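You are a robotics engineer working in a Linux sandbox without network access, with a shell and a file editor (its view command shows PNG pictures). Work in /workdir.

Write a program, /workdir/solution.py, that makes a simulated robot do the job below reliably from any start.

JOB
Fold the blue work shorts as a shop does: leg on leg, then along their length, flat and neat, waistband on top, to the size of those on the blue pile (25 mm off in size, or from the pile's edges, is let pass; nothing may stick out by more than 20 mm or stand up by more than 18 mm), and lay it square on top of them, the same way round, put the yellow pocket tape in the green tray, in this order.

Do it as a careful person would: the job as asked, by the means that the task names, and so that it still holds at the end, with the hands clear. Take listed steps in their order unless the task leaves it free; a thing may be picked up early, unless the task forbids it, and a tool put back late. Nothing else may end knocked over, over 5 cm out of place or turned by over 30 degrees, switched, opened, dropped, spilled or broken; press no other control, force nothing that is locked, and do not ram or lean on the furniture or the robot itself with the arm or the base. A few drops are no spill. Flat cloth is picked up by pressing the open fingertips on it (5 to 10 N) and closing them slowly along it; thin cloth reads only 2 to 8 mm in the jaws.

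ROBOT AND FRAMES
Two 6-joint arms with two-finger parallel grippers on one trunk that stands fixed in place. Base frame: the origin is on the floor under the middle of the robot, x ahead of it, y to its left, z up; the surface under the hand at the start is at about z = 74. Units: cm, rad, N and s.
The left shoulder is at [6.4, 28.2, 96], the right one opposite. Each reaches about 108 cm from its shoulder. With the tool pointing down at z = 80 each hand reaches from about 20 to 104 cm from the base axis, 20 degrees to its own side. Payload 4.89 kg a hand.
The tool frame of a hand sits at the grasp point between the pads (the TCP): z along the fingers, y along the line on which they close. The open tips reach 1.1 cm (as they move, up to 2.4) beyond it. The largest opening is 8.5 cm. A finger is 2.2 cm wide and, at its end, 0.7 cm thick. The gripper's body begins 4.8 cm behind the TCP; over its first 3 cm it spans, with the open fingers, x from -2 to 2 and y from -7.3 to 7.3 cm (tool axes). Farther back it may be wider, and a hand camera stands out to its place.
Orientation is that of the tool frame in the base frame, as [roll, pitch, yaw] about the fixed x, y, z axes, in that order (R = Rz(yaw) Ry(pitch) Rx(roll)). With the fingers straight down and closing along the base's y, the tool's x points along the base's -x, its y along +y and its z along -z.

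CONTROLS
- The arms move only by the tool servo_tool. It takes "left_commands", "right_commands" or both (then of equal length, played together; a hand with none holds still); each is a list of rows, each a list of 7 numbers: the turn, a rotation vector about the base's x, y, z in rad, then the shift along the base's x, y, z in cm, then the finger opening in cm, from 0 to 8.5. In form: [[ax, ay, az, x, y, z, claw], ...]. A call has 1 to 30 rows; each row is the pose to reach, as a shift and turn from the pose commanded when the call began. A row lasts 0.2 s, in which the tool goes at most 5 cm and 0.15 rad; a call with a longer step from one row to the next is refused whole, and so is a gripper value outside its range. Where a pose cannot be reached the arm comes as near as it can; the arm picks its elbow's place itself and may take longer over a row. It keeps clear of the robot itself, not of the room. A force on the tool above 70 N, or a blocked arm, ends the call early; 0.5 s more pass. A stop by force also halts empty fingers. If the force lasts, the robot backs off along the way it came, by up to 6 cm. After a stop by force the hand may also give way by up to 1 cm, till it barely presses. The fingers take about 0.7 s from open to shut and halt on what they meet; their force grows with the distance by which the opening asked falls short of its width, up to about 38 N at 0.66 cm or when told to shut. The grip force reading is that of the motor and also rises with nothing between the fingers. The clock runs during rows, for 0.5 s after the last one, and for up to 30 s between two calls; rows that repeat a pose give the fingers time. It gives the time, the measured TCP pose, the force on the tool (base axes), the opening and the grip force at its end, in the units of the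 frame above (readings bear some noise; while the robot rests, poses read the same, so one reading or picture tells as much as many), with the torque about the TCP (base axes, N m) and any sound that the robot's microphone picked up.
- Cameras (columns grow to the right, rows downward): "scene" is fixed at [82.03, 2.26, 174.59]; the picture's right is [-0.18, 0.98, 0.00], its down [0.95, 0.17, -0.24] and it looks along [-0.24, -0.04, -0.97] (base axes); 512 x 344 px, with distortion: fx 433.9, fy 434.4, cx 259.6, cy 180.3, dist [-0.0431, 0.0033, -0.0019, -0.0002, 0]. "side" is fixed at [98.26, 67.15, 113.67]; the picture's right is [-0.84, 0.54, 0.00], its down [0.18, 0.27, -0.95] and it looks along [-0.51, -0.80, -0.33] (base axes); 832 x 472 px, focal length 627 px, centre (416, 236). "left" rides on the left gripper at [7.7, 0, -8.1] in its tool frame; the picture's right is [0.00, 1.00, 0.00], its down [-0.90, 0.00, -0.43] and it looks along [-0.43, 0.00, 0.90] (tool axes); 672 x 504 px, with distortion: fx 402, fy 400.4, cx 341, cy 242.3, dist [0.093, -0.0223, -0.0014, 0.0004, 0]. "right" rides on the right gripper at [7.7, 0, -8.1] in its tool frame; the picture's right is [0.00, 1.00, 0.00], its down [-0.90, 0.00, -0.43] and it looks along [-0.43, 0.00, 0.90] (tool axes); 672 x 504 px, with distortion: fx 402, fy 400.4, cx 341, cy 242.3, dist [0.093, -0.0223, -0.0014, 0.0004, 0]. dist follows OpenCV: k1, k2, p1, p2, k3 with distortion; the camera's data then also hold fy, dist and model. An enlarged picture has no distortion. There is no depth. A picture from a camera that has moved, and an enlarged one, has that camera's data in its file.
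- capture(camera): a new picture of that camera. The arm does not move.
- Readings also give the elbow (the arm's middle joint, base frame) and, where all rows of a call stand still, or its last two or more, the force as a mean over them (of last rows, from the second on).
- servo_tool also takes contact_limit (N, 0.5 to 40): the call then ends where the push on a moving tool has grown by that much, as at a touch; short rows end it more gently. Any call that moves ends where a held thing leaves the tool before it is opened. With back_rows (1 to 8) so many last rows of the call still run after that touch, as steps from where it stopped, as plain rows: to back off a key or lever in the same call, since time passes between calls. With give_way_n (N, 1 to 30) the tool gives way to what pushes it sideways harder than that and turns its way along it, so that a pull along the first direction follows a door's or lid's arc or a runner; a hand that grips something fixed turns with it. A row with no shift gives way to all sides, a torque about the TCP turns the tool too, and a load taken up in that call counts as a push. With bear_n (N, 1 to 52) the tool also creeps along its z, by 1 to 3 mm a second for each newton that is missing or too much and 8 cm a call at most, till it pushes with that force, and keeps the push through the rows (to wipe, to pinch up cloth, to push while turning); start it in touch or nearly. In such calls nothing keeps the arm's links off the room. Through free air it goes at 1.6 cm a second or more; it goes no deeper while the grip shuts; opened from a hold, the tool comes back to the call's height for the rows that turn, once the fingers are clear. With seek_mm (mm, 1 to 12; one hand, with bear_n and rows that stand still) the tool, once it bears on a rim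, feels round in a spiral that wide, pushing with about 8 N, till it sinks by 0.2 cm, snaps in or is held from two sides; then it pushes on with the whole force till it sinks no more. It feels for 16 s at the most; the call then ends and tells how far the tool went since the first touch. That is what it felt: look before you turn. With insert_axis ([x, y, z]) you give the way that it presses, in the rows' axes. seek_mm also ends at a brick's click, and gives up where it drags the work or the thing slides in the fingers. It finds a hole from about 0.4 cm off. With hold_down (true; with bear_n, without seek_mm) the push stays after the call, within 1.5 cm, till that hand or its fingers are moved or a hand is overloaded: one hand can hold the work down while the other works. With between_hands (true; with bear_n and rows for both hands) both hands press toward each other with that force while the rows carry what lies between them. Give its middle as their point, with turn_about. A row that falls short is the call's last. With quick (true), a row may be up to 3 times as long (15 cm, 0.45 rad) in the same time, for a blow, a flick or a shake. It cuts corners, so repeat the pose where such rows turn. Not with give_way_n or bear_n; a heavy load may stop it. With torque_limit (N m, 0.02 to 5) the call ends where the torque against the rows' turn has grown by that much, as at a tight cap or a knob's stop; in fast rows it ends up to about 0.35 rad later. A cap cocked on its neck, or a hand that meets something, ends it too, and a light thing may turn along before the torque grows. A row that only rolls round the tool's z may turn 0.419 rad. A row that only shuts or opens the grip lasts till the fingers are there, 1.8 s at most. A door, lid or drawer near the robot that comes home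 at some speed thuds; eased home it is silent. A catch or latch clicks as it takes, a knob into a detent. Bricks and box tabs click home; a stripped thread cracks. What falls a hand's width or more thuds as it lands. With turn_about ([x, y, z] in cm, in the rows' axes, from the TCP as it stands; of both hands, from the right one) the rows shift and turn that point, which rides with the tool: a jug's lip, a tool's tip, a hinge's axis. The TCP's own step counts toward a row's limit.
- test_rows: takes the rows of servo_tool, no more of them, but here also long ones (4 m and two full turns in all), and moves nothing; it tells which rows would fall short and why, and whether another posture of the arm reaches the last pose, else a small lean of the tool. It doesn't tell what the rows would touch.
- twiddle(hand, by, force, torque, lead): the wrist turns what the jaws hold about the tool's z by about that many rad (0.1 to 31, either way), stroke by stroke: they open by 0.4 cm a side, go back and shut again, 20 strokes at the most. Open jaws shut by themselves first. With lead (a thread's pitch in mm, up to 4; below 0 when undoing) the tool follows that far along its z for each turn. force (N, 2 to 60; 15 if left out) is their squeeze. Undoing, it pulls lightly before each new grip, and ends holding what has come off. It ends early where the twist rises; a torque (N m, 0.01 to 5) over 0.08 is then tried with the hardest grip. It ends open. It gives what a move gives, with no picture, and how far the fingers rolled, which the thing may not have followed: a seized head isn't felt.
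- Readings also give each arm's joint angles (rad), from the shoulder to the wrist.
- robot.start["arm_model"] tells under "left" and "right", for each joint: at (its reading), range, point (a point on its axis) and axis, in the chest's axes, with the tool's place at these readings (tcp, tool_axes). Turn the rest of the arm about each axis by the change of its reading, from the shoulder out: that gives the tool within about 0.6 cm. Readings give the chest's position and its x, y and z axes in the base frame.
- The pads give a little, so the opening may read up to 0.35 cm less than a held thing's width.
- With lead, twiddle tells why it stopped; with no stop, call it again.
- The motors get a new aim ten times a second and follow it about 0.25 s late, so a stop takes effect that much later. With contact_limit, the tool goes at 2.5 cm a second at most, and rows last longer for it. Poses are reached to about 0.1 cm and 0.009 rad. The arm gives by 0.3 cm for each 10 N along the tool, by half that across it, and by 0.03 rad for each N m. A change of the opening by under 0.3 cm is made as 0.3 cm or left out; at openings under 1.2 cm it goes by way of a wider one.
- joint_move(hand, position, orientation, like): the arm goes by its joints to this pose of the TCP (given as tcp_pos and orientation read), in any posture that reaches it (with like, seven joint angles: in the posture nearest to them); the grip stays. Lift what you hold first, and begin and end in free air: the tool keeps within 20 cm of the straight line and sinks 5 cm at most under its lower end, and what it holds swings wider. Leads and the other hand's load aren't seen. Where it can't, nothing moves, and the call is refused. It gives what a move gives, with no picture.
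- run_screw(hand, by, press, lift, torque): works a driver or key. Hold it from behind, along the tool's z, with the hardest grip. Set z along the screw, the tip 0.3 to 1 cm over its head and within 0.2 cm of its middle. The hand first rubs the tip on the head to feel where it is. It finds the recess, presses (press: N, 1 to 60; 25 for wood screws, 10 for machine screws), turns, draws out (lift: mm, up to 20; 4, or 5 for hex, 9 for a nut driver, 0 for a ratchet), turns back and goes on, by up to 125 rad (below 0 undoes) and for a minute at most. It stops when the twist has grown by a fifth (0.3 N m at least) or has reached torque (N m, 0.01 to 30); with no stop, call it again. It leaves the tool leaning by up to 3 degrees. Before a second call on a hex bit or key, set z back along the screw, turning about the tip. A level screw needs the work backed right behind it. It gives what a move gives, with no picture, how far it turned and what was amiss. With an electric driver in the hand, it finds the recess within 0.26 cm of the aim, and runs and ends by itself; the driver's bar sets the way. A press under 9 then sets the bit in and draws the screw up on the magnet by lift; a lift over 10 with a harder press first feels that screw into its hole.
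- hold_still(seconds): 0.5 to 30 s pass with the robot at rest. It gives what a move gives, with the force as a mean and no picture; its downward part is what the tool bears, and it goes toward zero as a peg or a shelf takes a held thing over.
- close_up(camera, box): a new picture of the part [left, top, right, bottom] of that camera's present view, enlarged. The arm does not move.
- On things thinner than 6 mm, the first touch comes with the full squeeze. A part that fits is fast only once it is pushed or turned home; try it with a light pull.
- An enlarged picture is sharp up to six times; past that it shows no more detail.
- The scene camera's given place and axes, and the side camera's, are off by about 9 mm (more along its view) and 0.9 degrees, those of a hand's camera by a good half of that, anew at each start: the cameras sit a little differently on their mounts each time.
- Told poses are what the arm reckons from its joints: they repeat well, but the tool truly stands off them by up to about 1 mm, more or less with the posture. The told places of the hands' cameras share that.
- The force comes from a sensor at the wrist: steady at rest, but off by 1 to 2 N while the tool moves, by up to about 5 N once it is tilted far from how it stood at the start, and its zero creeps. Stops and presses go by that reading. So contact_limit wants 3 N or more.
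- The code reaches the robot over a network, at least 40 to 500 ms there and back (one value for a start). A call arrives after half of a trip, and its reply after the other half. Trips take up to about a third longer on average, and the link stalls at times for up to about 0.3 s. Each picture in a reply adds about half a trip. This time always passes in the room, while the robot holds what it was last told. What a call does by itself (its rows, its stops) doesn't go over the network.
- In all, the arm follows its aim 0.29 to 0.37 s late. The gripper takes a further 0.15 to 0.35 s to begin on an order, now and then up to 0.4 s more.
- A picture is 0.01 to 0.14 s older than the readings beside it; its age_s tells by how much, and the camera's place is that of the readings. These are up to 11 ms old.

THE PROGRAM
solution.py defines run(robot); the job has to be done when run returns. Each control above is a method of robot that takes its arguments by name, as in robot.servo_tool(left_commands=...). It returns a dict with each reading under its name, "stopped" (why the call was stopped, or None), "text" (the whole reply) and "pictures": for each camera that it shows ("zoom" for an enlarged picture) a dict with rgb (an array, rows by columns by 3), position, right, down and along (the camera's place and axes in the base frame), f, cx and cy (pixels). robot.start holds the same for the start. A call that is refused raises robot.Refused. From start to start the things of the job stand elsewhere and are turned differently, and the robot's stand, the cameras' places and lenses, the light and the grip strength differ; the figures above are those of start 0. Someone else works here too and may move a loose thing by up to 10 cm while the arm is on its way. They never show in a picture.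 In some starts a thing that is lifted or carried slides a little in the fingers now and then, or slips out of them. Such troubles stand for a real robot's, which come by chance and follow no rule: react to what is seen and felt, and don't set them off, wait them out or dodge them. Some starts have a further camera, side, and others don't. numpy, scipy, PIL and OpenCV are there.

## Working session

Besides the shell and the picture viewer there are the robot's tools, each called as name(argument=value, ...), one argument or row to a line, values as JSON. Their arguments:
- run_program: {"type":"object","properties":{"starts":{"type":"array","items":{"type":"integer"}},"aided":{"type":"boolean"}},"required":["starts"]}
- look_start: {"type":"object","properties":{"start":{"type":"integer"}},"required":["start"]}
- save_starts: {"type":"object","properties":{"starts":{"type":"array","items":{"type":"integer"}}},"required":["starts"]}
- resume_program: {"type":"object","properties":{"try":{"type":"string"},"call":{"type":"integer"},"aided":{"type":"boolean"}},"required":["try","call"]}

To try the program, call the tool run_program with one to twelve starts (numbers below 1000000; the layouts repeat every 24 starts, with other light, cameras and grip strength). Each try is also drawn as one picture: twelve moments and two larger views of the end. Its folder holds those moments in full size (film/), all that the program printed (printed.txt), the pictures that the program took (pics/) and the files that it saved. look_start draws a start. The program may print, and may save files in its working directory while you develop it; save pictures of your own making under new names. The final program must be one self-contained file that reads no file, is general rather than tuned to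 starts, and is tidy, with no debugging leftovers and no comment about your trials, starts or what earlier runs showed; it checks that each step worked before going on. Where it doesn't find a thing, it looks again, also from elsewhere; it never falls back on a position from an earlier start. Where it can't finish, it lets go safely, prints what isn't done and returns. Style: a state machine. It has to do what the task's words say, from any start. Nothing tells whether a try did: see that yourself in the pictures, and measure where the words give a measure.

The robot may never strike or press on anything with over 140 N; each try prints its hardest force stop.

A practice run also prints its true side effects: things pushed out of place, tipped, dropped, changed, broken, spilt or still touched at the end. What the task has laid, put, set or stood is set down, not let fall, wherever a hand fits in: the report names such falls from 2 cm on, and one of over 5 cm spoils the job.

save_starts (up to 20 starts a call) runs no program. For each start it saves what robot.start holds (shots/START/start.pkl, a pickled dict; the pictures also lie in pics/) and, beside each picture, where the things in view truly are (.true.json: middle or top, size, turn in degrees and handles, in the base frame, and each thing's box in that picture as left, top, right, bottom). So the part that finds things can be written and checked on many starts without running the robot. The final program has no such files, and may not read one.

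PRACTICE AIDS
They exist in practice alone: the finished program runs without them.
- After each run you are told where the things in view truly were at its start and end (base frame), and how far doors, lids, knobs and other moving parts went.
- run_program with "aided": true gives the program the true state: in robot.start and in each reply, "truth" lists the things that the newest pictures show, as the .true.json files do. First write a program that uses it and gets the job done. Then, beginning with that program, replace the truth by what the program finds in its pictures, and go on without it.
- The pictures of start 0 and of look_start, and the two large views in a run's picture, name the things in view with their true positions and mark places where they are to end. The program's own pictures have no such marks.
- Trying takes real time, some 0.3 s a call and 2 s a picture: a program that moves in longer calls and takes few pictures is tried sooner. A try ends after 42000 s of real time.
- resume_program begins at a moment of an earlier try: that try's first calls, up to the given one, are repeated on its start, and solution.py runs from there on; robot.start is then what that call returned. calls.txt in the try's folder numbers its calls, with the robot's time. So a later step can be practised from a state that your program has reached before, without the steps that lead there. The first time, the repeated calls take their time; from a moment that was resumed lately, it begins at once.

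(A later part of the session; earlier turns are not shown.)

```bash
cd /workdir; sed -n 1,420p dev/job.py
```

```text
# ---------------------------------------------------------------- the table

class Scene:
    """What is known of the table and of the things on it, and where there is room."""

    def __init__(self, arm):
        self.arm = arm
        self.table = self.pile = self.tray = self.tape = None

    def take_stock(self, pics):
        """Tells whether the pictures show all the things."""
        self.pile = find_pile(pics, self.table)
        self.tray = first(find_tray(pic, self.table) for pic in pics[::-1])
        self.tape = first(find_tape(pic, self.table) for pic in pics[::-1])
        return all((self.pile, self.tray, self.tape))

    def pile_mask(self):
        return Grid.fill(self.pile.place(PILE_OUTLINE))

    def tray_mask(self):
        return Grid.fill(self.tray.place(TRAY_OUTLINE))

    def shorts(self, pics):
        views = [TopView(pic, TABLE_Z + 0.7, self.table.mask) for pic in pics]
        inside = self.table.clearance(Grid.XY)
        cloth = Grid.morph(cloth_in(views) & (inside > 0.5) & ~Grid.morph(self.pile_mask(), cv2.MORPH_DILATE, 2.0), cv2.MORPH_CLOSE, 0.5)
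        parts = Grid.blobs(np.where(inside < 2.5, Grid.morph(cloth, cv2.MORPH_OPEN, 1.25), Grid.morph(cloth, cv2.MORPH_OPEN, 0.5)), 100.0)
        return Shorts(views, parts[0]) if parts else None

    def loose_mask(self):
        return self.tray_mask() | (np.linalg.norm(Grid.XY - self.tape.origin, axis=2) < 3.5)

    def from_things(self, xy):
        """How far a point lies from the pile, the tray and the tape."""
        return float(Grid.outside(self.pile_mask() | self.loose_mask())(xy))

    def room_to_pinch(self, xy):
        return self.table.clearance(xy) > 2.0 and self.from_things(xy) > 4.5

    def tape_is_parked(self):
        return (self.tray.origin - self.tape.origin) @ self.table.across > 0.0

    def parking_place(self, shorts, hand):
        """Free table within reach of that hand and of the right one, as far to the pile's side as can be."""
        places = Grid.XY[::2, ::2].reshape(-1, 2)
        free = (self.table.clearance(places) > 6.0) & (Grid.outside(self.pile_mask() | self.tray_mask())(places) > 7.0)
        free &= shorts.outside(places) > 8.0
        for arm in (self.arm[hand], self.arm["right"]):
            free &= np.abs(np.linalg.norm(places - arm.base[:2], axis=1) - 60.0) < 29.0
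        return places[free][np.argmin(places[free] @ (self.table.across + 0.5 * self.table.inward))] if free.any() else None

    def tape_yaw(self, liked):
        """The heading nearest to the liked one at which the open fingers stay clear of the tray and the pile."""
        outside, xy = Grid.outside(self.pile_mask() | self.tray_mask()), self.tape.origin
        yaws = [liked] if outside(xy) < 0.0 else liked + np.array([0.0, 30.0, -30.0, 60.0, -60.0, 90.0])
        return max(yaws, key=lambda yaw: min(*outside(xy + np.outer((-4.7, 4.7), left_of(direction(yaw)))), 3.0))

    def best_frame(self, yaws, lies, sweeps, reaches, liking):
        """The frame in which cloth lies on free table, sweeps over no thing and is within the hands' reach."""
        origins = Grid.XY[::8, ::8].reshape(-1, 2)
        origins = origins[(self.table.clearance(origins) > 2.0) & (origins[:, 0] < 106.0)]
        pile, loose = Grid.morph(self.pile_mask(), cv2.MORPH_DILATE, 2.5), Grid.morph(self.loose_mask(), cv2.MORPH_DILATE, 7.0)
        off_table, fragile = self.table.clearance(Grid.XY) < 1.0, np.where(loose, 2.0, 0.1 * pile)
        best = (np.inf,)
        for yaw in yaws:
            frame = Frame((0.0, 0.0), yaw)
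            cost = liking(origins, yaw) + 400.0 * Grid.read(fragile, origins[:, None] + frame.place(sweeps)).mean(1)
            for points, weight in lies:
                places = origins[:, None] + frame.place(points)
                cost += weight * Grid.read(off_table, places).mean(1) + 3.0 * max(weight, 40.0) * Grid.read(pile | loose, places).mean(1)
            for hand, point, limit, weight in reaches:
                over = np.linalg.norm(origins + frame.place(point) - self.arm[hand].base[:2], axis=1) - limit
                cost += weight * (np.maximum(over, 0.0) + 0.08 * np.maximum(over + 10.0, 0.0))
            best = min(best, (cost.min(), yaw, *origins[np.argmin(cost)]))
        return Frame(best[2:], best[1])

    def place_to_spread(self, even=False):
        """At the middle of the edge that the hands hold, with the cloth ahead of it and, if it hangs evenly, its seam within reach."""
        shape = patch((0.0, 44.0), (-1.0, 1.0), 9)
        shape[:, 1] *= np.interp(shape[:, 0], (0.0, 16.0, 44.0), (29.0, 28.0, 19.0))
        shape[:, 1] -= 0.0 if even else np.interp(shape[:, 0], (0.0, 16.0, 44.0), (0.0, 5.0, 3.0))
        reaches = [(h, (0.0, -27.0 * SIDE[h]), 95.0, 3.0) for h in HANDS]
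        far_hand = "left" if self.table.yaw > -20.0 else "right"
        reaches += [(OTHER[far_hand], (14.0, 0.0), 95.0, 4.0), (far_hand, (38.0, 0.0), 96.0, 4.0)] if even else []

        def liking(origins, yaw):
            cramped = 0.3 * np.maximum(44.0 - origins[:, 0], 0.0) + 0.6 * np.maximum(4.0 - self.table.clearance(origins), 0.0)
            return 0.2 * abs(yaw - self.table.yaw) + 0.05 * np.abs(origins[:, 1]) + cramped

        return self.best_frame(self.table.yaw + np.arange(-15.0, 31.0, 5.0), [(shape, 180.0), (shape[shape[:, 0] < 1.0], 60.0)], shape, reaches, liking)

    def place_to_double(self, waist_hand, droop):
        """At the waist's end of the fold, with the waist's hand on its own side of the other."""
        shape, side, trailing = along_outline(HALF_SHORTS, 3.0), SIDE[waist_hand], direction(90.0 + droop)
        hem = shape[:, 0] < -36.0

        def liking(origins, yaw):
            setting_out = origins + Frame((0.0, 0.0), yaw).place((-26.0, 2.0) + 50.0 * trailing)
            cramped = np.maximum(80.0 - origins[:, 0], 0.0) + 4.0 * np.maximum(origins[:, 1] - 0.45 * origins[:, 0], 0.0)
            return 0.4 * abs(side * yaw - 5.0) + 0.15 * cramped + 1.5 * np.maximum(37.0 - setting_out[:, 0], 0.0)

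        return self.best_frame(side * np.arange(0.0, 56.0, 5.0), [(patch((-32.0, -22.0), (0.0, 29.0), 6), 300.0), (shape[~hem], 100.0), (shape[hem], 35.0)],
                               np.vstack([shape + trail * trailing for trail in (0.0, 10.0, 20.0)]),
                               [(waist_hand, (0.0, 0.0), 100.0, 3.0), (OTHER[waist_hand], (-24.0, 2.0), 97.0, 3.0), ("right", (-27.0, 25.0), 94.0, 3.0)], liking)


# ---------------------------------------------------------------- handling

Pinch = namedtuple("Pinch", "cost yaw pose")


class Hands:
    """The handling steps that the job is made of."""

    CLEAR_Z = TABLE_Z + 14.0
    NEAREST = 34.0
    LEAST_GAP = -3.0

    def __init__(self, body):
        self.body, self.arm = body, body.arm
        self.twist = {h: -90.0 for h in HANDS}
        self.misses = 0

    @staticmethod
    def aside(hand):
        return Pose(np.array([44.0, 46.0 * SIDE[hand], 116.0]), DOWN, WIDE)

    def above(self, hand, pose, height):
        """The pose raised, and drawn in or out as far as the reach asks."""
        return pose._replace(pos=self.arm[hand].within(pose.pos + height * UP, pose.rot))

    def travel(self, goals, move=None):
        """Free hands go to the goals clear of the table; an idle hand makes way."""
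        move = move or self.body.move()
        for idle in set(HANDS) - set(goals) - set(self.holding()):
            if self.body.gap({**goals, idle: move.end(idle)}) < 8.0:
                goals = {**goals, idle: self.aside(idle)}
        ends = {h: move.end(h) for h in HANDS}
        low = [h for h in goals if ends[h].pos[2] < self.CLEAR_Z - 2.0]
        if self.body.gap(ends) < 2.0:
            for hand in sorted(low, key=lambda h: -SIDE[h] * ends[h].pos[1]):
                parted = ends[hand]._replace(pos=ends[hand].pos + (0.0, 7.0 * SIDE[hand], 0.0))
                move.to({hand: self.above(hand, parted, self.CLEAR_Z - parted.pos[2])}, step=6.0)
        elif low:
            move.to({h: self.above(h, ends[h], self.CLEAR_Z - ends[h].pos[2]) for h in low}, step=6.0)
        wound = {h: Pose(None, turn(move.end(h).rot[:, 2], -self.arm[h].roll(move.end(h))) @ move.end(h).rot) for h, goal in goals.items()
                 if abs(self.arm[h].roll(goal) - self.arm[h].roll(move.end(h))) > 140.0}
        return (move.to(wound, step=12.0) if wound else move).to(goals, step=10.0)

    def look(self, goals):
        """Pictures from the goals, or from as near to them as the arms come in two goes."""
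        for _ in range(2):
            if not self.travel(goals).wait(goals, 1).play():
                break
        return [self.body.capture(hand) for hand in goals]

    def look_at(self, places, distance):
        """Pictures of a place for each hand, taken together where the arms leave each other room."""
        goals = {h: self.body.viewpoint(h, xy, distance) for h, xy in places.items()}
        if len(goals) == 2 and self.body.gap(goals) < 0.0:
            return [self.look({h: goal})[0] for h, goal in goals.items()]
        return self.look(goals)

    def look_over(self, centre, distance):
        return self.look({h: self.body.viewpoint(h, centre + (0.0, 15.0 * SIDE[h]), distance, 0.0) for h in HANDS})

    # -- the tape

    def tape_pose(self, hand, xy, yaw, z):
        """Fingers round the tape, closing across the heading yaw."""
        arm, pos = self.arm[hand], at(xy, z)
        yaw = arm.azimuth(pos) + wrap(yaw - arm.azimuth(pos), 180.0)
        rots = (tool(yaw, tilt, arm.azimuth(pos)) for tilt in sorted(range(-20, 31, 5), key=abs))
        return first(Pose(pos, rot) for rot in rots if arm.reaches(pos, rot) and arm.reaches(at(xy, TAPE_GRIP_Z - 1.0), rot))

    def take_tape(self, hand, xy, yaw):
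        pose = self.tape_pose(hand, xy, yaw, TAPE_GRIP_Z)
        if not pose:
            raise Trouble("the tape is out of reach")
        move = self.travel({hand: self.above(hand, pose, 9.0)._replace(grip=WIDE), OTHER[hand]: self.aside(OTHER[hand])})
        move.to({hand: self.above(hand, pose, 4.5)}, step=3.0).run()
        self.body.move().to({hand: pose}, step=1.0).run(contact_limit=8.0)
        self.body.move().to({hand: Pose(grip=3.8)}).run()
        self.check_tape(hand)

    def has_tape(self, hand):
        return self.body.aim[hand].grip == 3.8 and self.body.opening(hand) > 4.3

    def check_tape(self, hand):
        if not self.has_tape(hand):
            raise Trouble("the tape is not in the fingers")

    def carry_tape(self, hand, corners_of_way, yaw, things):
        """Carries the tape just over the table, rising only over the things in its way, given as (mask, height)."""
        way = [self.body.pos(hand)[:2], *corners_of_way]
        route = np.vstack([line_between(p, q, 4.0)[1:] for p, q in zip(way, way[1:])])
        heights = np.max([np.clip(10.0 - Grid.outside(mask)(np.vstack([way[:1], route])), 1.4, height) for mask, height in things], axis=0)
        move = self.body.move().shift([hand], heights[0] * UP, step=3.0)
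        for xy, height in zip(route, heights[1:]):
            pose = self.tape_pose(hand, xy, yaw, TAPE_GRIP_Z + height)
            if not pose:
                raise Trouble("the tape's way is out of reach")
            move.to({hand: pose}, step=6.0)
        return move

    def set_tape_down(self, hand):
        """Lowers the tape till it touches, then opens."""
        for _ in range(3):
            self.body.move().to({hand: Pose(at(self.body.pos(hand), TAPE_GRIP_Z - 0.1))}, step=0.6).play(contact_limit=4.0)
            if self.body.pos(hand)[2] < TAPE_GRIP_Z + 0.6:
                break
        self.body.move().shift([hand], 0.1 * UP, grip=self.body.opening(hand) + 1.4).wait([hand], 3).shift([hand], 6.0 * UP, step=3.0).run()

    # -- pinching cloth

    def pinch_options(self, hand, xy, yaw, opening=4.5, slack=0, height=0.0, leans=(0,)):
        """Open fingertips on the cloth at xy, closing across the heading yaw or nearly so."""
        arm, options = self.arm[hand], []
        azimuth, reach = arm.azimuth(xy), finger_reach(opening)
        for change, least in product(range(-slack, slack + 1, 15), leans):
            turned = azimuth + wrap(yaw + change - azimuth, 180.0)
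            for tilt in range(least, 46, 5):
                sin, cos = np.sin(np.radians(tilt)), np.cos(np.radians(tilt))
                pose = Pose(at(xy - (reach - 1.0) * sin * direction(turned), TABLE_Z + height + 0.6 + reach * cos + 0.9 * abs(sin)),
                            tool(turned, tilt), opening)
                if arm.reaches(pose.pos, pose.rot):
                    options.append(Pinch(abs(tilt) + 0.4 * abs(change), turned, pose))
                    break
        return sorted(options, key=lambda option: option.cost)

    def pinch_pair(self, places, **manner):
        """The most upright pinches that leave room between the arms, with their cost; each place is (xy, yaw) or (xy, yaw, opening)."""
        options = [self.pinch_options(h, *places[h], **manner)[:7] for h in HANDS]
        rated = [(self.body.gap({"left": left.pose, "right": right.pose}), left, right) for left, right in product(*options)]
        return min(((left.cost + right.cost + 8.0 * max(-gap, 0.0), {"left": left, "right": right})
                    for gap, left, right in rated if gap > self.LEAST_GAP), key=lambda r: r[0], default=(np.inf, None))

    def note_twist(self, pinches):
        """Notes how the pinching hands stand to the line between both hands."""
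        left, right = (pinches[h].pose.tip if h in pinches else self.tips()[h] for h in HANDS)
        self.twist.update({h: pinch.yaw - heading(left - right) for h, pinch in pinches.items()})

    def pinch(self, pinches, ease=0.0, rows=6):
        """Pinches the cloth up; if a hand misses, the pinching hands let go again."""
        poses = {h: pinch.pose for h, pinch in pinches.items()}
        self.note_twist(pinches)
        self.misses += 1
        move = self.travel({h: self.above(h, pose, 11.0) for h, pose in poses.items()})
        move.to({h: self.above(h, pose, 2.5) for h, pose in poses.items()}, step=4.3).to(poses, rows=2).run()
        self.body.move().wait(poses, 3).wait(poses, rows, grip=0.0).wait(poses, 4).run(bear_n=7.0)
        middle = np.mean([pose.pos for pose in poses.values()], axis=0)
        self.body.move().to({h: self.above(h, pose._replace(pos=pose.pos + ease * unit(middle - pose.pos), grip=0.0), 4.0)
                             for h, pose in poses.items()}, step=2.0).run()
        if not set(poses) <= set(self.holding()):
            self.let_go(self.body.move().to({h: Pose(pose.pos + 0.5 * UP) for h, pose in poses.items()}), poses)
            raise Trouble("a pinch missed the cloth")
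        self.misses = 0

    def holding(self):
        return [h for h in HANDS if self.body.aim[h].grip == 0.0 and self.body.opening(h) > 0.09]

    def check_holds(self, hands=HANDS):
        if not set(hands) <= set(self.holding()):
            raise Trouble("the cloth slipped out")

    def let_go(self, move, hands, opening=3.0):
        """Opens, and draws the fingers back along themselves."""
        move.wait(hands, 2, grip=opening).wait(hands, 3)
        move.to({h: Pose(move.end(h).pos - 2.5 * move.end(h).rot[:, 2]) for h in hands}, step=2.5)
        drawn = {h: Pose(move.end(h).pos + 2.0 * (UP - move.end(h).rot[:, 2]), move.end(h).rot) for h in hands}
        both = len(drawn) == 2 and self.as_turned({h: pose.tip for h, pose in drawn.items()}, {h: pose.rot for h, pose in drawn.items()})
        move.to(both or {h: self.arm[h].leaning(pose.tip, pose.rot) or pose for h, pose in drawn.items()}).play()

    # -- carrying cloth

    def tips(self):
        return {h: Pose(self.body.pos(h), self.body.rot(h)).tip for h in HANDS}

    def span(self):
        return dist(*self.tips().values())

    def held_at(self, hand, tip, yaw, lean=np.eye(3)):
        """The pose of a hand that holds cloth, turned with it as far as the wrist allows."""
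        azimuth = self.arm[hand].azimuth(tip)
        return self.arm[hand].leaning(tip, lean @ tool(azimuth + np.clip(wrap(yaw - azimuth), -145.0, 145.0)))

    def held_near(self, hand, xy, height, yaw):
        """The goal of one hand that holds cloth at that height over xy, or as near to it as the arm reaches."""
        nearer = (mix(xy, self.arm[hand].base[:2], share) for share in np.arange(0.0, 0.5, 0.03))
        pose = first(self.held_at(hand, at(place, TABLE_Z + height), yaw) for place in nearer)
        if not pose:
            raise Trouble("the arm cannot hold the cloth there")
        return {hand: pose}

    def parted(self, poses_for):
        """The poses for the least angle by which the hands lean apart to leave room between the arms, or None if out of reach."""
        options = []
        for poses in map(poses_for, range(0, 31, 6)):
            if not all(poses.values()):
                break
            options.append((self.body.gap(poses), poses))
            if options[-1][0] > -1.5:
                break
        return max(options, key=lambda option: option[0], default=(0.0, None))[1]

    def pair(self, tips, roll=0.0):
        """Both hands with their fingertips there and rolled ahead round the line between them."""
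        line = unit(tips["left"] - tips["right"])
        slope = np.degrees(np.arcsin(line[2]))
        return self.parted(lambda apart: {h: self.held_at(h, tips[h], heading(line) + self.twist[h],
                                                          turn(-line, roll) @ turn(np.cross(line, UP), slope - SIDE[h] * apart)) for h in HANDS})

    def as_turned(self, tips, rots):
        """Both hands with their fingertips there and turned so, as nearly as reach and room allow."""
        axis = np.cross(tips["left"] - tips["right"], UP)
        return self.parted(lambda apart: {h: self.arm[h].leaning(tips[h], turn(axis, -SIDE[h] * apart) @ rots[h]) for h in HANDS})

    def abreast(self, frame, span, height, roll=0.0):
        return self.pair({h: at(frame.place((0.0, -SIDE[h] * span / 2)), TABLE_Z + height) for h in HANDS}, roll)

    def farthest_abreast(self, frame, spans, height):
        """The farthest frame ahead at which both hands hold cloth at each span; where one arm's reach is short, the other hand leads."""
        short = max(HANDS, key=lambda h: dist(frame.place((40.0, -SIDE[h] * max(spans) / 2)), self.arm[h].base[:2]))
        for ahead, lead in product(np.arange(46.0, 19.0, -1.5), (0.0, 10.0, 20.0)):
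            far = Frame(frame.place((ahead, 0.0)), frame.yaw + SIDE[short] * lead)
            if (ahead < 38.0 or not lead) and all(self.abreast(far.moved((2.5, 0.0)), span, height) for span in spans):
                return far
        raise Trouble("the arms cannot hold the cloth there")

    def shake(self, far, span, profile):
        """Poses along a profile of (ahead, height) from that frame; the wrists stay still, so that the rows keep their time."""
        poses = first(self.abreast(far, span, profile[0, 1], roll) for roll in (25.0, 12.0, 0.0))
        if not poses:
            raise Trouble("the arms cannot hold the cloth there")
        return [{h: pose._replace(pos=pose.pos + at(ahead * far.a, height - profile[0, 1])) for h, pose in poses.items()} for ahead, height in profile]

    def carry(self, goals, lift, step):
        """Lifts both hands and takes them to the goals with an easy start and stop, keeping the cloth between them taut."""
        if not goals:
            raise Trouble("the arms cannot hold the cloth there")
        move, starts = self.body.move(), dict(self.body.aim)
        spins = {h: Rotation.from_matrix(goals[h].rot @ starts[h].rot.T).as_rotvec() for h in HANDS}
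        middles = [(p["left"].tip + p["right"].tip) / 2 for p in (starts, goals)]
        lines = [p["left"].tip - p["right"].tip for p in (starts, goals)]
        rows = max(max((dist(starts[h].tip, goals[h].tip) + lift) / step, np.linalg.norm(spins[h]) / (0.035 * step)) for h in HANDS)
        for s in np.linspace(0.0, 1.0, int(1.5 * rows) + 3)[1:-1]:
            s = s * s * (3 - 2 * s)
            middle = (1 - s) ** 2 * middles[0] + 2 * s * (1 - s) * (middles[0] + lift * UP) + s ** 2 * middles[1]
            half = unit(mix(*lines, s ** 2)) * mix(*np.linalg.norm(lines, axis=1), s) / 2
            poses = self.as_turned({h: middle + SIDE[h] * half for h in HANDS},
                                   {h: Rotation.from_rotvec(s ** 2 * spins[h]).as_matrix() @ starts[h].rot for h in HANDS})
            if poses:
                move.to(poses, step=12.0)
        return move.to(goals, step=12.0)

    def upend(self, upper, slope):
        """Raises one hand over the other, till the line between them has that slope and points away from the robot, and then both."""
        tips, lower, span = self.tips(), OTHER[upper], self.span()
        start = heading(tips[upper] - tips[lower])

        def poses(height, advance, end):
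            share = min((height - 4.0) / 16.0, 1.0)
            angle, way = np.radians(slope * share), at(direction(mix(start, end, share)), 0.0)
            low = at(tips[lower], TABLE_Z + height) + advance * span * (1.0 - np.cos(angle)) * way
            return self.pair({lower: low, upper: low + span * (np.cos(angle) * way + np.sin(angle) * UP)})

        paths = ([poses(height, advance, end) for height in (*np.linspace(6.0, 20.0, 9), 24.5, 29.0, 33.0)]
                 for end, advance in product(SIDE[upper] * np.array([5.0, 25.0, 45.0]), (0.6, 0.3, 0.0, -0.3)))
        return self.follow(self.body.move(), first(path for path in paths if all(path) and min(map(self.body.gap, path)) > self.LEAST_GAP))

    def tighten(self, most):
        """Draws the hands apart till the cloth is taut; returns the span."""
        self.check_holds()
        tips = self.tips()
        half = unit(tips["left"] - tips["right"]) * max(most - self.span(), 1.0) / 2
        self.body.move().to({h: Pose(self.body.pos(h) + SIDE[h] * half) for h in HANDS}, step=1.0).play(contact_limit=4.0)
        self.check_holds()
        return self.span()

    def drape(self, ends, drag, depth, run, roll=0.0):
        """Poses that lay hanging cloth down by drawing it along the heading drag till the fingertips are at ends, or None.

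        The hands go well ahead just as the hem touches down, so that it trails and does not tuck under.
        """
        way = at(direction(drag), 0.0)
        drop = {h: depth + ends[h] @ way - min(end @ way for end in ends.values()) for h in HANDS}
        sunk = np.array([-4.0, 0.0, 8.0, max(drop.values())])
        behind = np.array([run - depth - 4.0, run - depth, min(run - depth, 4.0), 0.0])
        gone = np.r_[0.0, np.cumsum(np.hypot(np.diff(sunk), np.diff(sunk - behind)))]
        stages = np.r_[0.0, np.linspace(gone[1], gone[-1], int(gone[-1] / 4.6) + 1)]
        path = [self.pair(ends, roll)]
        for down, lag in zip(np.interp(stages[::-1], gone, sunk), np.interp(stages[::-1], gone, behind)):
            if not path[0]:
                break
            rise = {h: max(drop[h] - down, 0.0) for h in HANDS}
            path.insert(0, self.pair({h: ends[h] + (rise[h] + 1.5) * UP - (rise[h] + lag) * way for h in HANDS},
                                     roll * max(3.0 * down / sunk[-1] - 2.0, 0.0)))
        return path if path[0] else None

    def longest_drape(self, ends, drag, depth, longest, roll=0.0):
        """The drape with the longest run that the arms can make."""
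        for run, share in product(np.arange(longest, depth / 2, -3.0), (1.0, 0.5, 0.0)):
            path = self.drape(ends, drag, depth, run, share * roll)
            if path and all(p.tip[0] > self.NEAREST for p in path[0].values()) and min(map(self.body.gap, path[::-2])) > self.LEAST_GAP:
                return path
        return None

    def follow(self, move, path, step=7.0):
        if not (path and all(path)):
            raise Trouble("the arms cannot lay the cloth there")
        for poses in path:
            move.to(poses, step=step)
        return move


# ---------------------------------------------------------------- the job

class State(Enum):
```

```bash
cd /workdir; sed -n 420,700p dev/job.py
```

```text
class State(Enum):
    SURVEY = auto()
    CALIBRATE = auto()
    PARK_TAPE = auto()
    INSPECT = auto()
    LIFT_HEAP = auto()
    TAKE_TAIL = auto()
    FREE_A_HAND = auto()
    REGRIP = auto()
    SPREAD = auto()
    LEG_ON_LEG = auto()
    LAY_DOUBLED = auto()
    CHECK_LEGS = auto()
    FOLD = auto()
    FLING = auto()
    STACK = auto()
    SMOOTH = auto()
    CHECK_STACK = auto()
    UNSTACK = auto()
    STOW_TAPE = auto()
    CHECK_TAPE = auto()
    DONE = auto()
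    GIVE_UP = auto()


Lay = namedtuple("Lay", "frame ends")
Lay.__doc__ = "How the hands last laid the shorts down: the frame points from the two ends they held to the free end."


class Job:
    """The state machine: each state is the method of its name and returns the next state."""

    MOST_VISITS = 20
    MOST_TROUBLES = 6
    MOST_STACKINGS = 2
    LOOKOUTS = ((46.0, 27.0, 128.0, 0.0, -12.0), (58.0, 27.0, 134.0, 0.0, 18.0), (50.0, 48.0, 130.0, 25.0, 10.0), (72.0, 20.0, 130.0, 0.0, 25.0))
    SHORT_TAIL, LONG_TAIL = 51.0, 66.0
    HEM_SPAN = 58.0
    SHAKE_OUT = np.array([(-28.5, 50.5), (-19.0, 50.5), (-9.5, 50.5), (0.0, 50.5), (-5.0, 43.5), (-10.0, 32.5), (-15.0, 21.5)])
    SWING_OUT = np.array([(-1.5, 52.0), (-8.3, 52.0), (-19.0, 51.5), (-24.5, 51.5), (-13.2, 52.0), (-4.0, 48.0), (0.0, 48.5),
                          (-4.0, 43.0), (-3.3, 31.0), (-1.5, 19.5)])
    UPENDED = 58.0
    LEANS = (-20, -10, 0, 10, 20, 30, 40)
    DROOP = 36.0
    SEAM_SHIFT = 0.3
    FOLD_AT = 26.5
    INSET = 2.5
    PATS = ((2.5, 23.5), (16.5, 25.0), (16.5, 27.0), (22.0, 15.5), (25.0, 15.5), (25.0, 10.0), (25.0, 4.5), (2.5, 5.0))
    SWINGS = (((-1.0, 30.0), (-6.0, 30.0), (-13.0, 30.0), (-6.0, 31.0), (0.0, 29.0), (0.0, 19.0), (0.0, 9.0)),
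              ((-1.5, 31.0), (-8.0, 31.0), (-17.0, 31.5), (-7.5, 33.0), (0.0, 31.0), (0.0, 20.0), (0.0, 8.0)),
              ((-1.5, 32.0), (-8.0, 32.0), (-17.0, 33.0), (-7.5, 34.0), (0.0, 27.0), (0.0, 15.0), (0.0, 8.0)))

    def __init__(self, robot):
        self.body = Body(robot)
        self.hands = Hands(self.body)
        self.scene = Scene(self.body.arm)
        self.visits = Counter()
        self.undone = ["fold the shorts and lay them on the pile", "put the tape in the tray"]
        self.overview = []
        self.troubles = self.regrips = self.swings = self.skew = 0
        self.tail = self.SHORT_TAIL
        self.where = self.shorts = self.lay = self.seam = self.waist_hand = self.drape = self.doubled = self.handle = self.pile_edge = None

    def run(self):
        state = State.SURVEY
        while state not in (State.DONE, State.GIVE_UP):
            self.visits[state] += 1
            try:
                state = self.step(state) if self.visits[state] <= self.MOST_VISITS else State.GIVE_UP
                self.troubles = 0
            except (Trouble, self.body.robot.Refused) as trouble:
                print(f"{state.name}: {trouble}")
                self.troubles += 1
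                state = self.after_trouble(state)
        if state is State.GIVE_UP:
            self.put_down()
        for task in self.undone:
            print("Not done:", task)

    def step(self, state):
        return getattr(self, state.name.lower())()

    def after_trouble(self, state):
        held = self.hands.holding()
        if self.troubles > self.MOST_TROUBLES:
            return State.GIVE_UP
        if len(held) == 2:
            if self.troubles > 2:
                return State.FREE_A_HAND
            return state if state in (State.LAY_DOUBLED, State.FLING, State.STACK) else State.SPREAD
        if held:
            return State.TAKE_TAIL
        if state in (State.CALIBRATE, State.SMOOTH) and self.troubles > 1:
            return State(state.value + 1)
        if state in (State.SURVEY, State.CALIBRATE, State.PARK_TAPE, State.SMOOTH, State.CHECK_STACK, State.UNSTACK, State.STOW_TAPE, State.CHECK_TAPE):
            return state
        return State.CHECK_LEGS if state in (State.CHECK_LEGS, State.FOLD) else State.INSPECT

    def free_a_hand(self):
        """Where the two hands cannot go on together, the one nearer to the robot lets go."""
        tips = self.hands.tips()
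        hand = min(HANDS, key=lambda h: tips[h][0])
        self.body.move().wait([hand], 5, grip=4.0).run()
        self.body.move().shift([hand], np.array([-8.0, 8.0 * SIDE[hand], 4.0]), step=2.0).play()
        return State.TAKE_TAIL

    def put_down(self):
        """Sets down whatever the hands hold and raises them."""
        try:
            self.drop_tape()
            held = self.hands.holding()
            if held:
                self.body.move().to({h: Pose(at(self.body.pos(h), TABLE_Z + 8.0)) for h in held}, step=2.0).play(contact_limit=6.0)
                self.hands.let_go(self.body.move(), held)
            self.hands.travel({h: Pose(np.array([46.0, 30.0 * SIDE[h], 115.0]), DOWN, WIDE) for h in HANDS}).play()
        except (Trouble, self.body.robot.Refused) as trouble:
            print("While letting go:", trouble)

    # -- finding the things

    def survey(self):
        pics, self.body.mounting = [], {}
        for x, y, z, yaw, tilt in self.LOOKOUTS:
            pics += self.hands.look({h: Pose(np.array([x, SIDE[h] * y, z]), tool(SIDE[h] * yaw, tilt), WIDE) for h in HANDS})
            if len(pics) > 2:
                self.scene.table = Table([TopView(pic) for pic in pics])
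                self.shorts = self.scene.take_stock(pics) and self.scene.shorts(pics)
                if self.shorts:
                    self.overview, self.where = pics, self.shorts.middle
                    return State.CALIBRATE
        raise Trouble("not all the things are in view")

    def calibrate(self):
        """Each hand's camera sights one thing from several sides, which tells how it sits on its mount."""
        scene = self.scene
        things = sorted([(scene.tape, find_tape, TAPE_LABEL_Z), (scene.tray, find_tray, TRAY_MIDDLE_Z)], key=lambda t: -t[0].origin[1])
        marks, pics = dict(zip(HANDS, things)), []
        for distance, swing in ((50.0, -55.0), (32.0, 55.0)):
            goals = {h: self.body.viewpoint(h, mark.origin, distance, self.body.arm[h].azimuth(mark.origin) + SIDE[h] * swing)
                     for h, (mark, _, _) in marks.items()}
            pics += self.hands.look(goals) if self.body.gap(goals) > 0.0 else [self.hands.look({h: goals[h]})[0] for h in HANDS]
        pics, errors = self.overview + pics, {}
        for hand, (_, find, z) in marks.items():
            seen = [(pic, find(pic, scene.table)) for pic in pics if pic["camera"] == hand]
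            if seen[-1][1] and seen[-2][1]:
                error, miss = mounting_error([(pic, at(mark.origin, z)) for pic, mark in seen if mark])
                errors.update({hand: error} if miss < 0.5 else {})
        if len(errors) < 2 and self.visits[State.CALIBRATE] < 3:
            return State.SURVEY
        self.body.mounting = errors
        pics = [remounted(pic, errors.get(pic["camera"], np.zeros(6))) for pic in pics]
        scene.table = Table([TopView(pic) for pic in pics[:len(self.overview)]])
        return State.PARK_TAPE if scene.take_stock(pics) else State.SURVEY

    def see_tape(self, hand):
        """Looks for the tape from close by, then from farther off, then all over the table."""
        table = self.scene.table
        for place, distance in ((self.scene.tape.origin, 34.0), (self.scene.tape.origin, 60.0),
                                (table.middle + 25.0 * table.across, 70.0), (table.middle - 25.0 * table.across, 70.0)):
            pic, = self.hands.look_at({hand: place}, distance)
            tape = find_tape(pic, table)
            if tape:
                self.scene.tape, self.scene.tray = tape, find_tray(pic, table) or self.scene.tray
                return tape.origin
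        raise Trouble("the tape is not in view")

    def see_tray(self, hand):
        for distance in (36.0, 62.0):
            tray = find_tray(self.hands.look_at({hand: self.scene.tray.origin}, distance)[0], self.scene.table)
            if tray:
                self.scene.tray = tray
                return tray
        raise Trouble("the tray is not in view")

    # -- the tape

    def hand_for(self, *places):
        """The hand for which none of the places is very near or very far."""
        return min(HANDS, key=lambda h: max(abs(dist(place, self.body.arm[h].base[:2]) - 58.0) for place in places))

    def drop_tape(self):
        for hand in filter(self.hands.has_tape, HANDS):
            self.hands.set_tape_down(hand)

    def park_tape(self):
        """Moves the tape out of the way of the shorts, to the far side of the tray; the left hand brings it to the right one."""
        scene = self.scene
        self.drop_tape()
        hand = "right" if dist(scene.tape.origin, self.body.arm["right"].base[:2]) < 90.0 else "left"
        place = scene.parking_place(self.shorts, hand)
        if place is None or scene.tape_is_parked() or dist(place, scene.tape.origin) < 4.0 or self.visits[State.PARK_TAPE] > 7:
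            return State.INSPECT
        start = self.see_tape(hand)
        bend = mix(start + ((place - start) @ scene.table.inward) * scene.table.inward, place, 0.25)
        yaw = scene.tape_yaw(scene.table.yaw)
        self.hands.take_tape(hand, start, yaw)
        way = [bend, place] if scene.table.clearance(bend) > 4.0 else [place]
        self.hands.carry_tape(hand, way, yaw, [(scene.pile_mask() | scene.tray_mask(), 4.4), (self.shorts.mask, 10.0)]).run()
        self.hands.check_tape(hand)
        self.hands.set_tape_down(hand)
        scene.tape = Frame(place, 0.0)
        return State.PARK_TAPE

    def stow_tape(self):
        scene = self.scene
        self.drop_tape()
        hand = self.hand_for(scene.tape.origin, scene.tray.origin)
        tray = self.see_tray(hand)
        self.hands.take_tape(hand, self.see_tape(hand), scene.tape_yaw(tray.yaw + 90.0))
        tray = scene.tray
        move = self.body.move().shift([hand], 4.2 * UP, step=2.5)
        goal = self.hands.tape_pose(hand, tray.origin, tray.yaw + 90.0, TAPE_GRIP_Z + 4.2)
        if not goal:
            raise Trouble("the tray is out of reach")
        move.to({hand: goal}, smooth=True).run()
        self.hands.check_tape(hand)
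        self.hands.set_tape_down(hand)
        scene.tape = tray
        return State.CHECK_TAPE

    def check_tape(self):
        hand = self.hand_for(self.scene.tray.origin)
        along, across = np.abs(self.scene.tray.local(self.see_tape(hand)))
        if along > 4.5 or across > 1.8:
            return State.STOW_TAPE
        self.undone.remove("put the tape in the tray")
        return State.DONE

    # -- opening the shorts out

    def inspect(self):
        """Looks at how the shorts lie and chooses the next step."""
        scene, table = self.scene, self.scene.table
        for distance in (60.0, 66.0, 72.0):
            pics = self.hands.look_over(self.where, distance)
            self.shorts = scene.shorts(pics)
            self.where = self.shorts.middle if self.shorts else table.middle + 15.0 * table.across
            if self.shorts and self.shorts.all_in_view(table):
                break
        if not self.shorts:
            return State.UNSTACK if self.visits[State.FLING] else State.SURVEY
        scene.tray = first(find_tray(pic, table) for pic in pics) or scene.tray
        tape = first(find_tape(pic, table) for pic in pics)
        if tape and dist(tape.origin, scene.tape.origin) > 4.0:
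            scene.tape = tape
            return State.PARK_TAPE
        if not self.lay or self.shorts.area < 900.0:
            return State.LIFT_HEAP
        self.seam = seam, crotch = self.shorts.centre_seam(self.lay.frame)
        widths, slack = self.shorts.widths(seam), min(0.15 * (self.visits[State.SPREAD] - 2), 0.8)
        if (self.tail == self.LONG_TAIL and abs(dist(seam.origin, crotch) - RISE) < 2.3 + slack and self.shorts.band(seam) > BAND - 0.7 - slack
                and -2.0 - 2.0 * slack < widths.min() and widths[:, :2].max() < 4.5 + 2.0 * slack):
            return State.LEG_ON_LEG
        return State.REGRIP

    def next_try(self, options):
        """The best option, or after pinches that missed one of the next best."""
        return options[self.hands.misses % len(options)]

    def pinch(self, pinches, **manner):
        self.hands.pinch(pinches, **manner)
        self.lay = self.handle = None

    def lift_heap(self):
        """One hand lifts the shorts by the handle that an earlier step found, or else by a corner at their near side."""
        mask, inward = self.shorts.mask, self.scene.table.inward
        places = [(tip + 3.0 * way, way) for tip, way, angle in sorted(corners(mask, 5.0), key=lambda c: c[2] + 3.0 * c[0] @ inward)]
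        places.append((Grid.XY.reshape(-1, 2)[np.argmax(Grid.depth(mask))], inward))
        if self.handle is not None:
            way = inward_at(mask, self.handle)
            places[:0] = [(self.handle + inset * way, way) for inset in (2.0, 4.0, 6.0)]
        self.tail = self.LONG_TAIL if self.shorts.area > 900.0 else self.SHORT_TAIL
        options = [{hand: pinch} for xy, way in places if self.scene.room_to_pinch(xy) for hand in HANDS if hand == "left" or xy[1] < -20.0
                   for pinch in self.hands.pinch_options(hand, xy, heading(way), slack=45)[:1]]
        if not options:
            return State.UNSTACK
        self.pinch(self.next_try(options))
        return State.TAKE_TAIL

    def take_tail(self):
        """The holding hand trails the shorts across the table, and the other pinches a corner of their far end.
```

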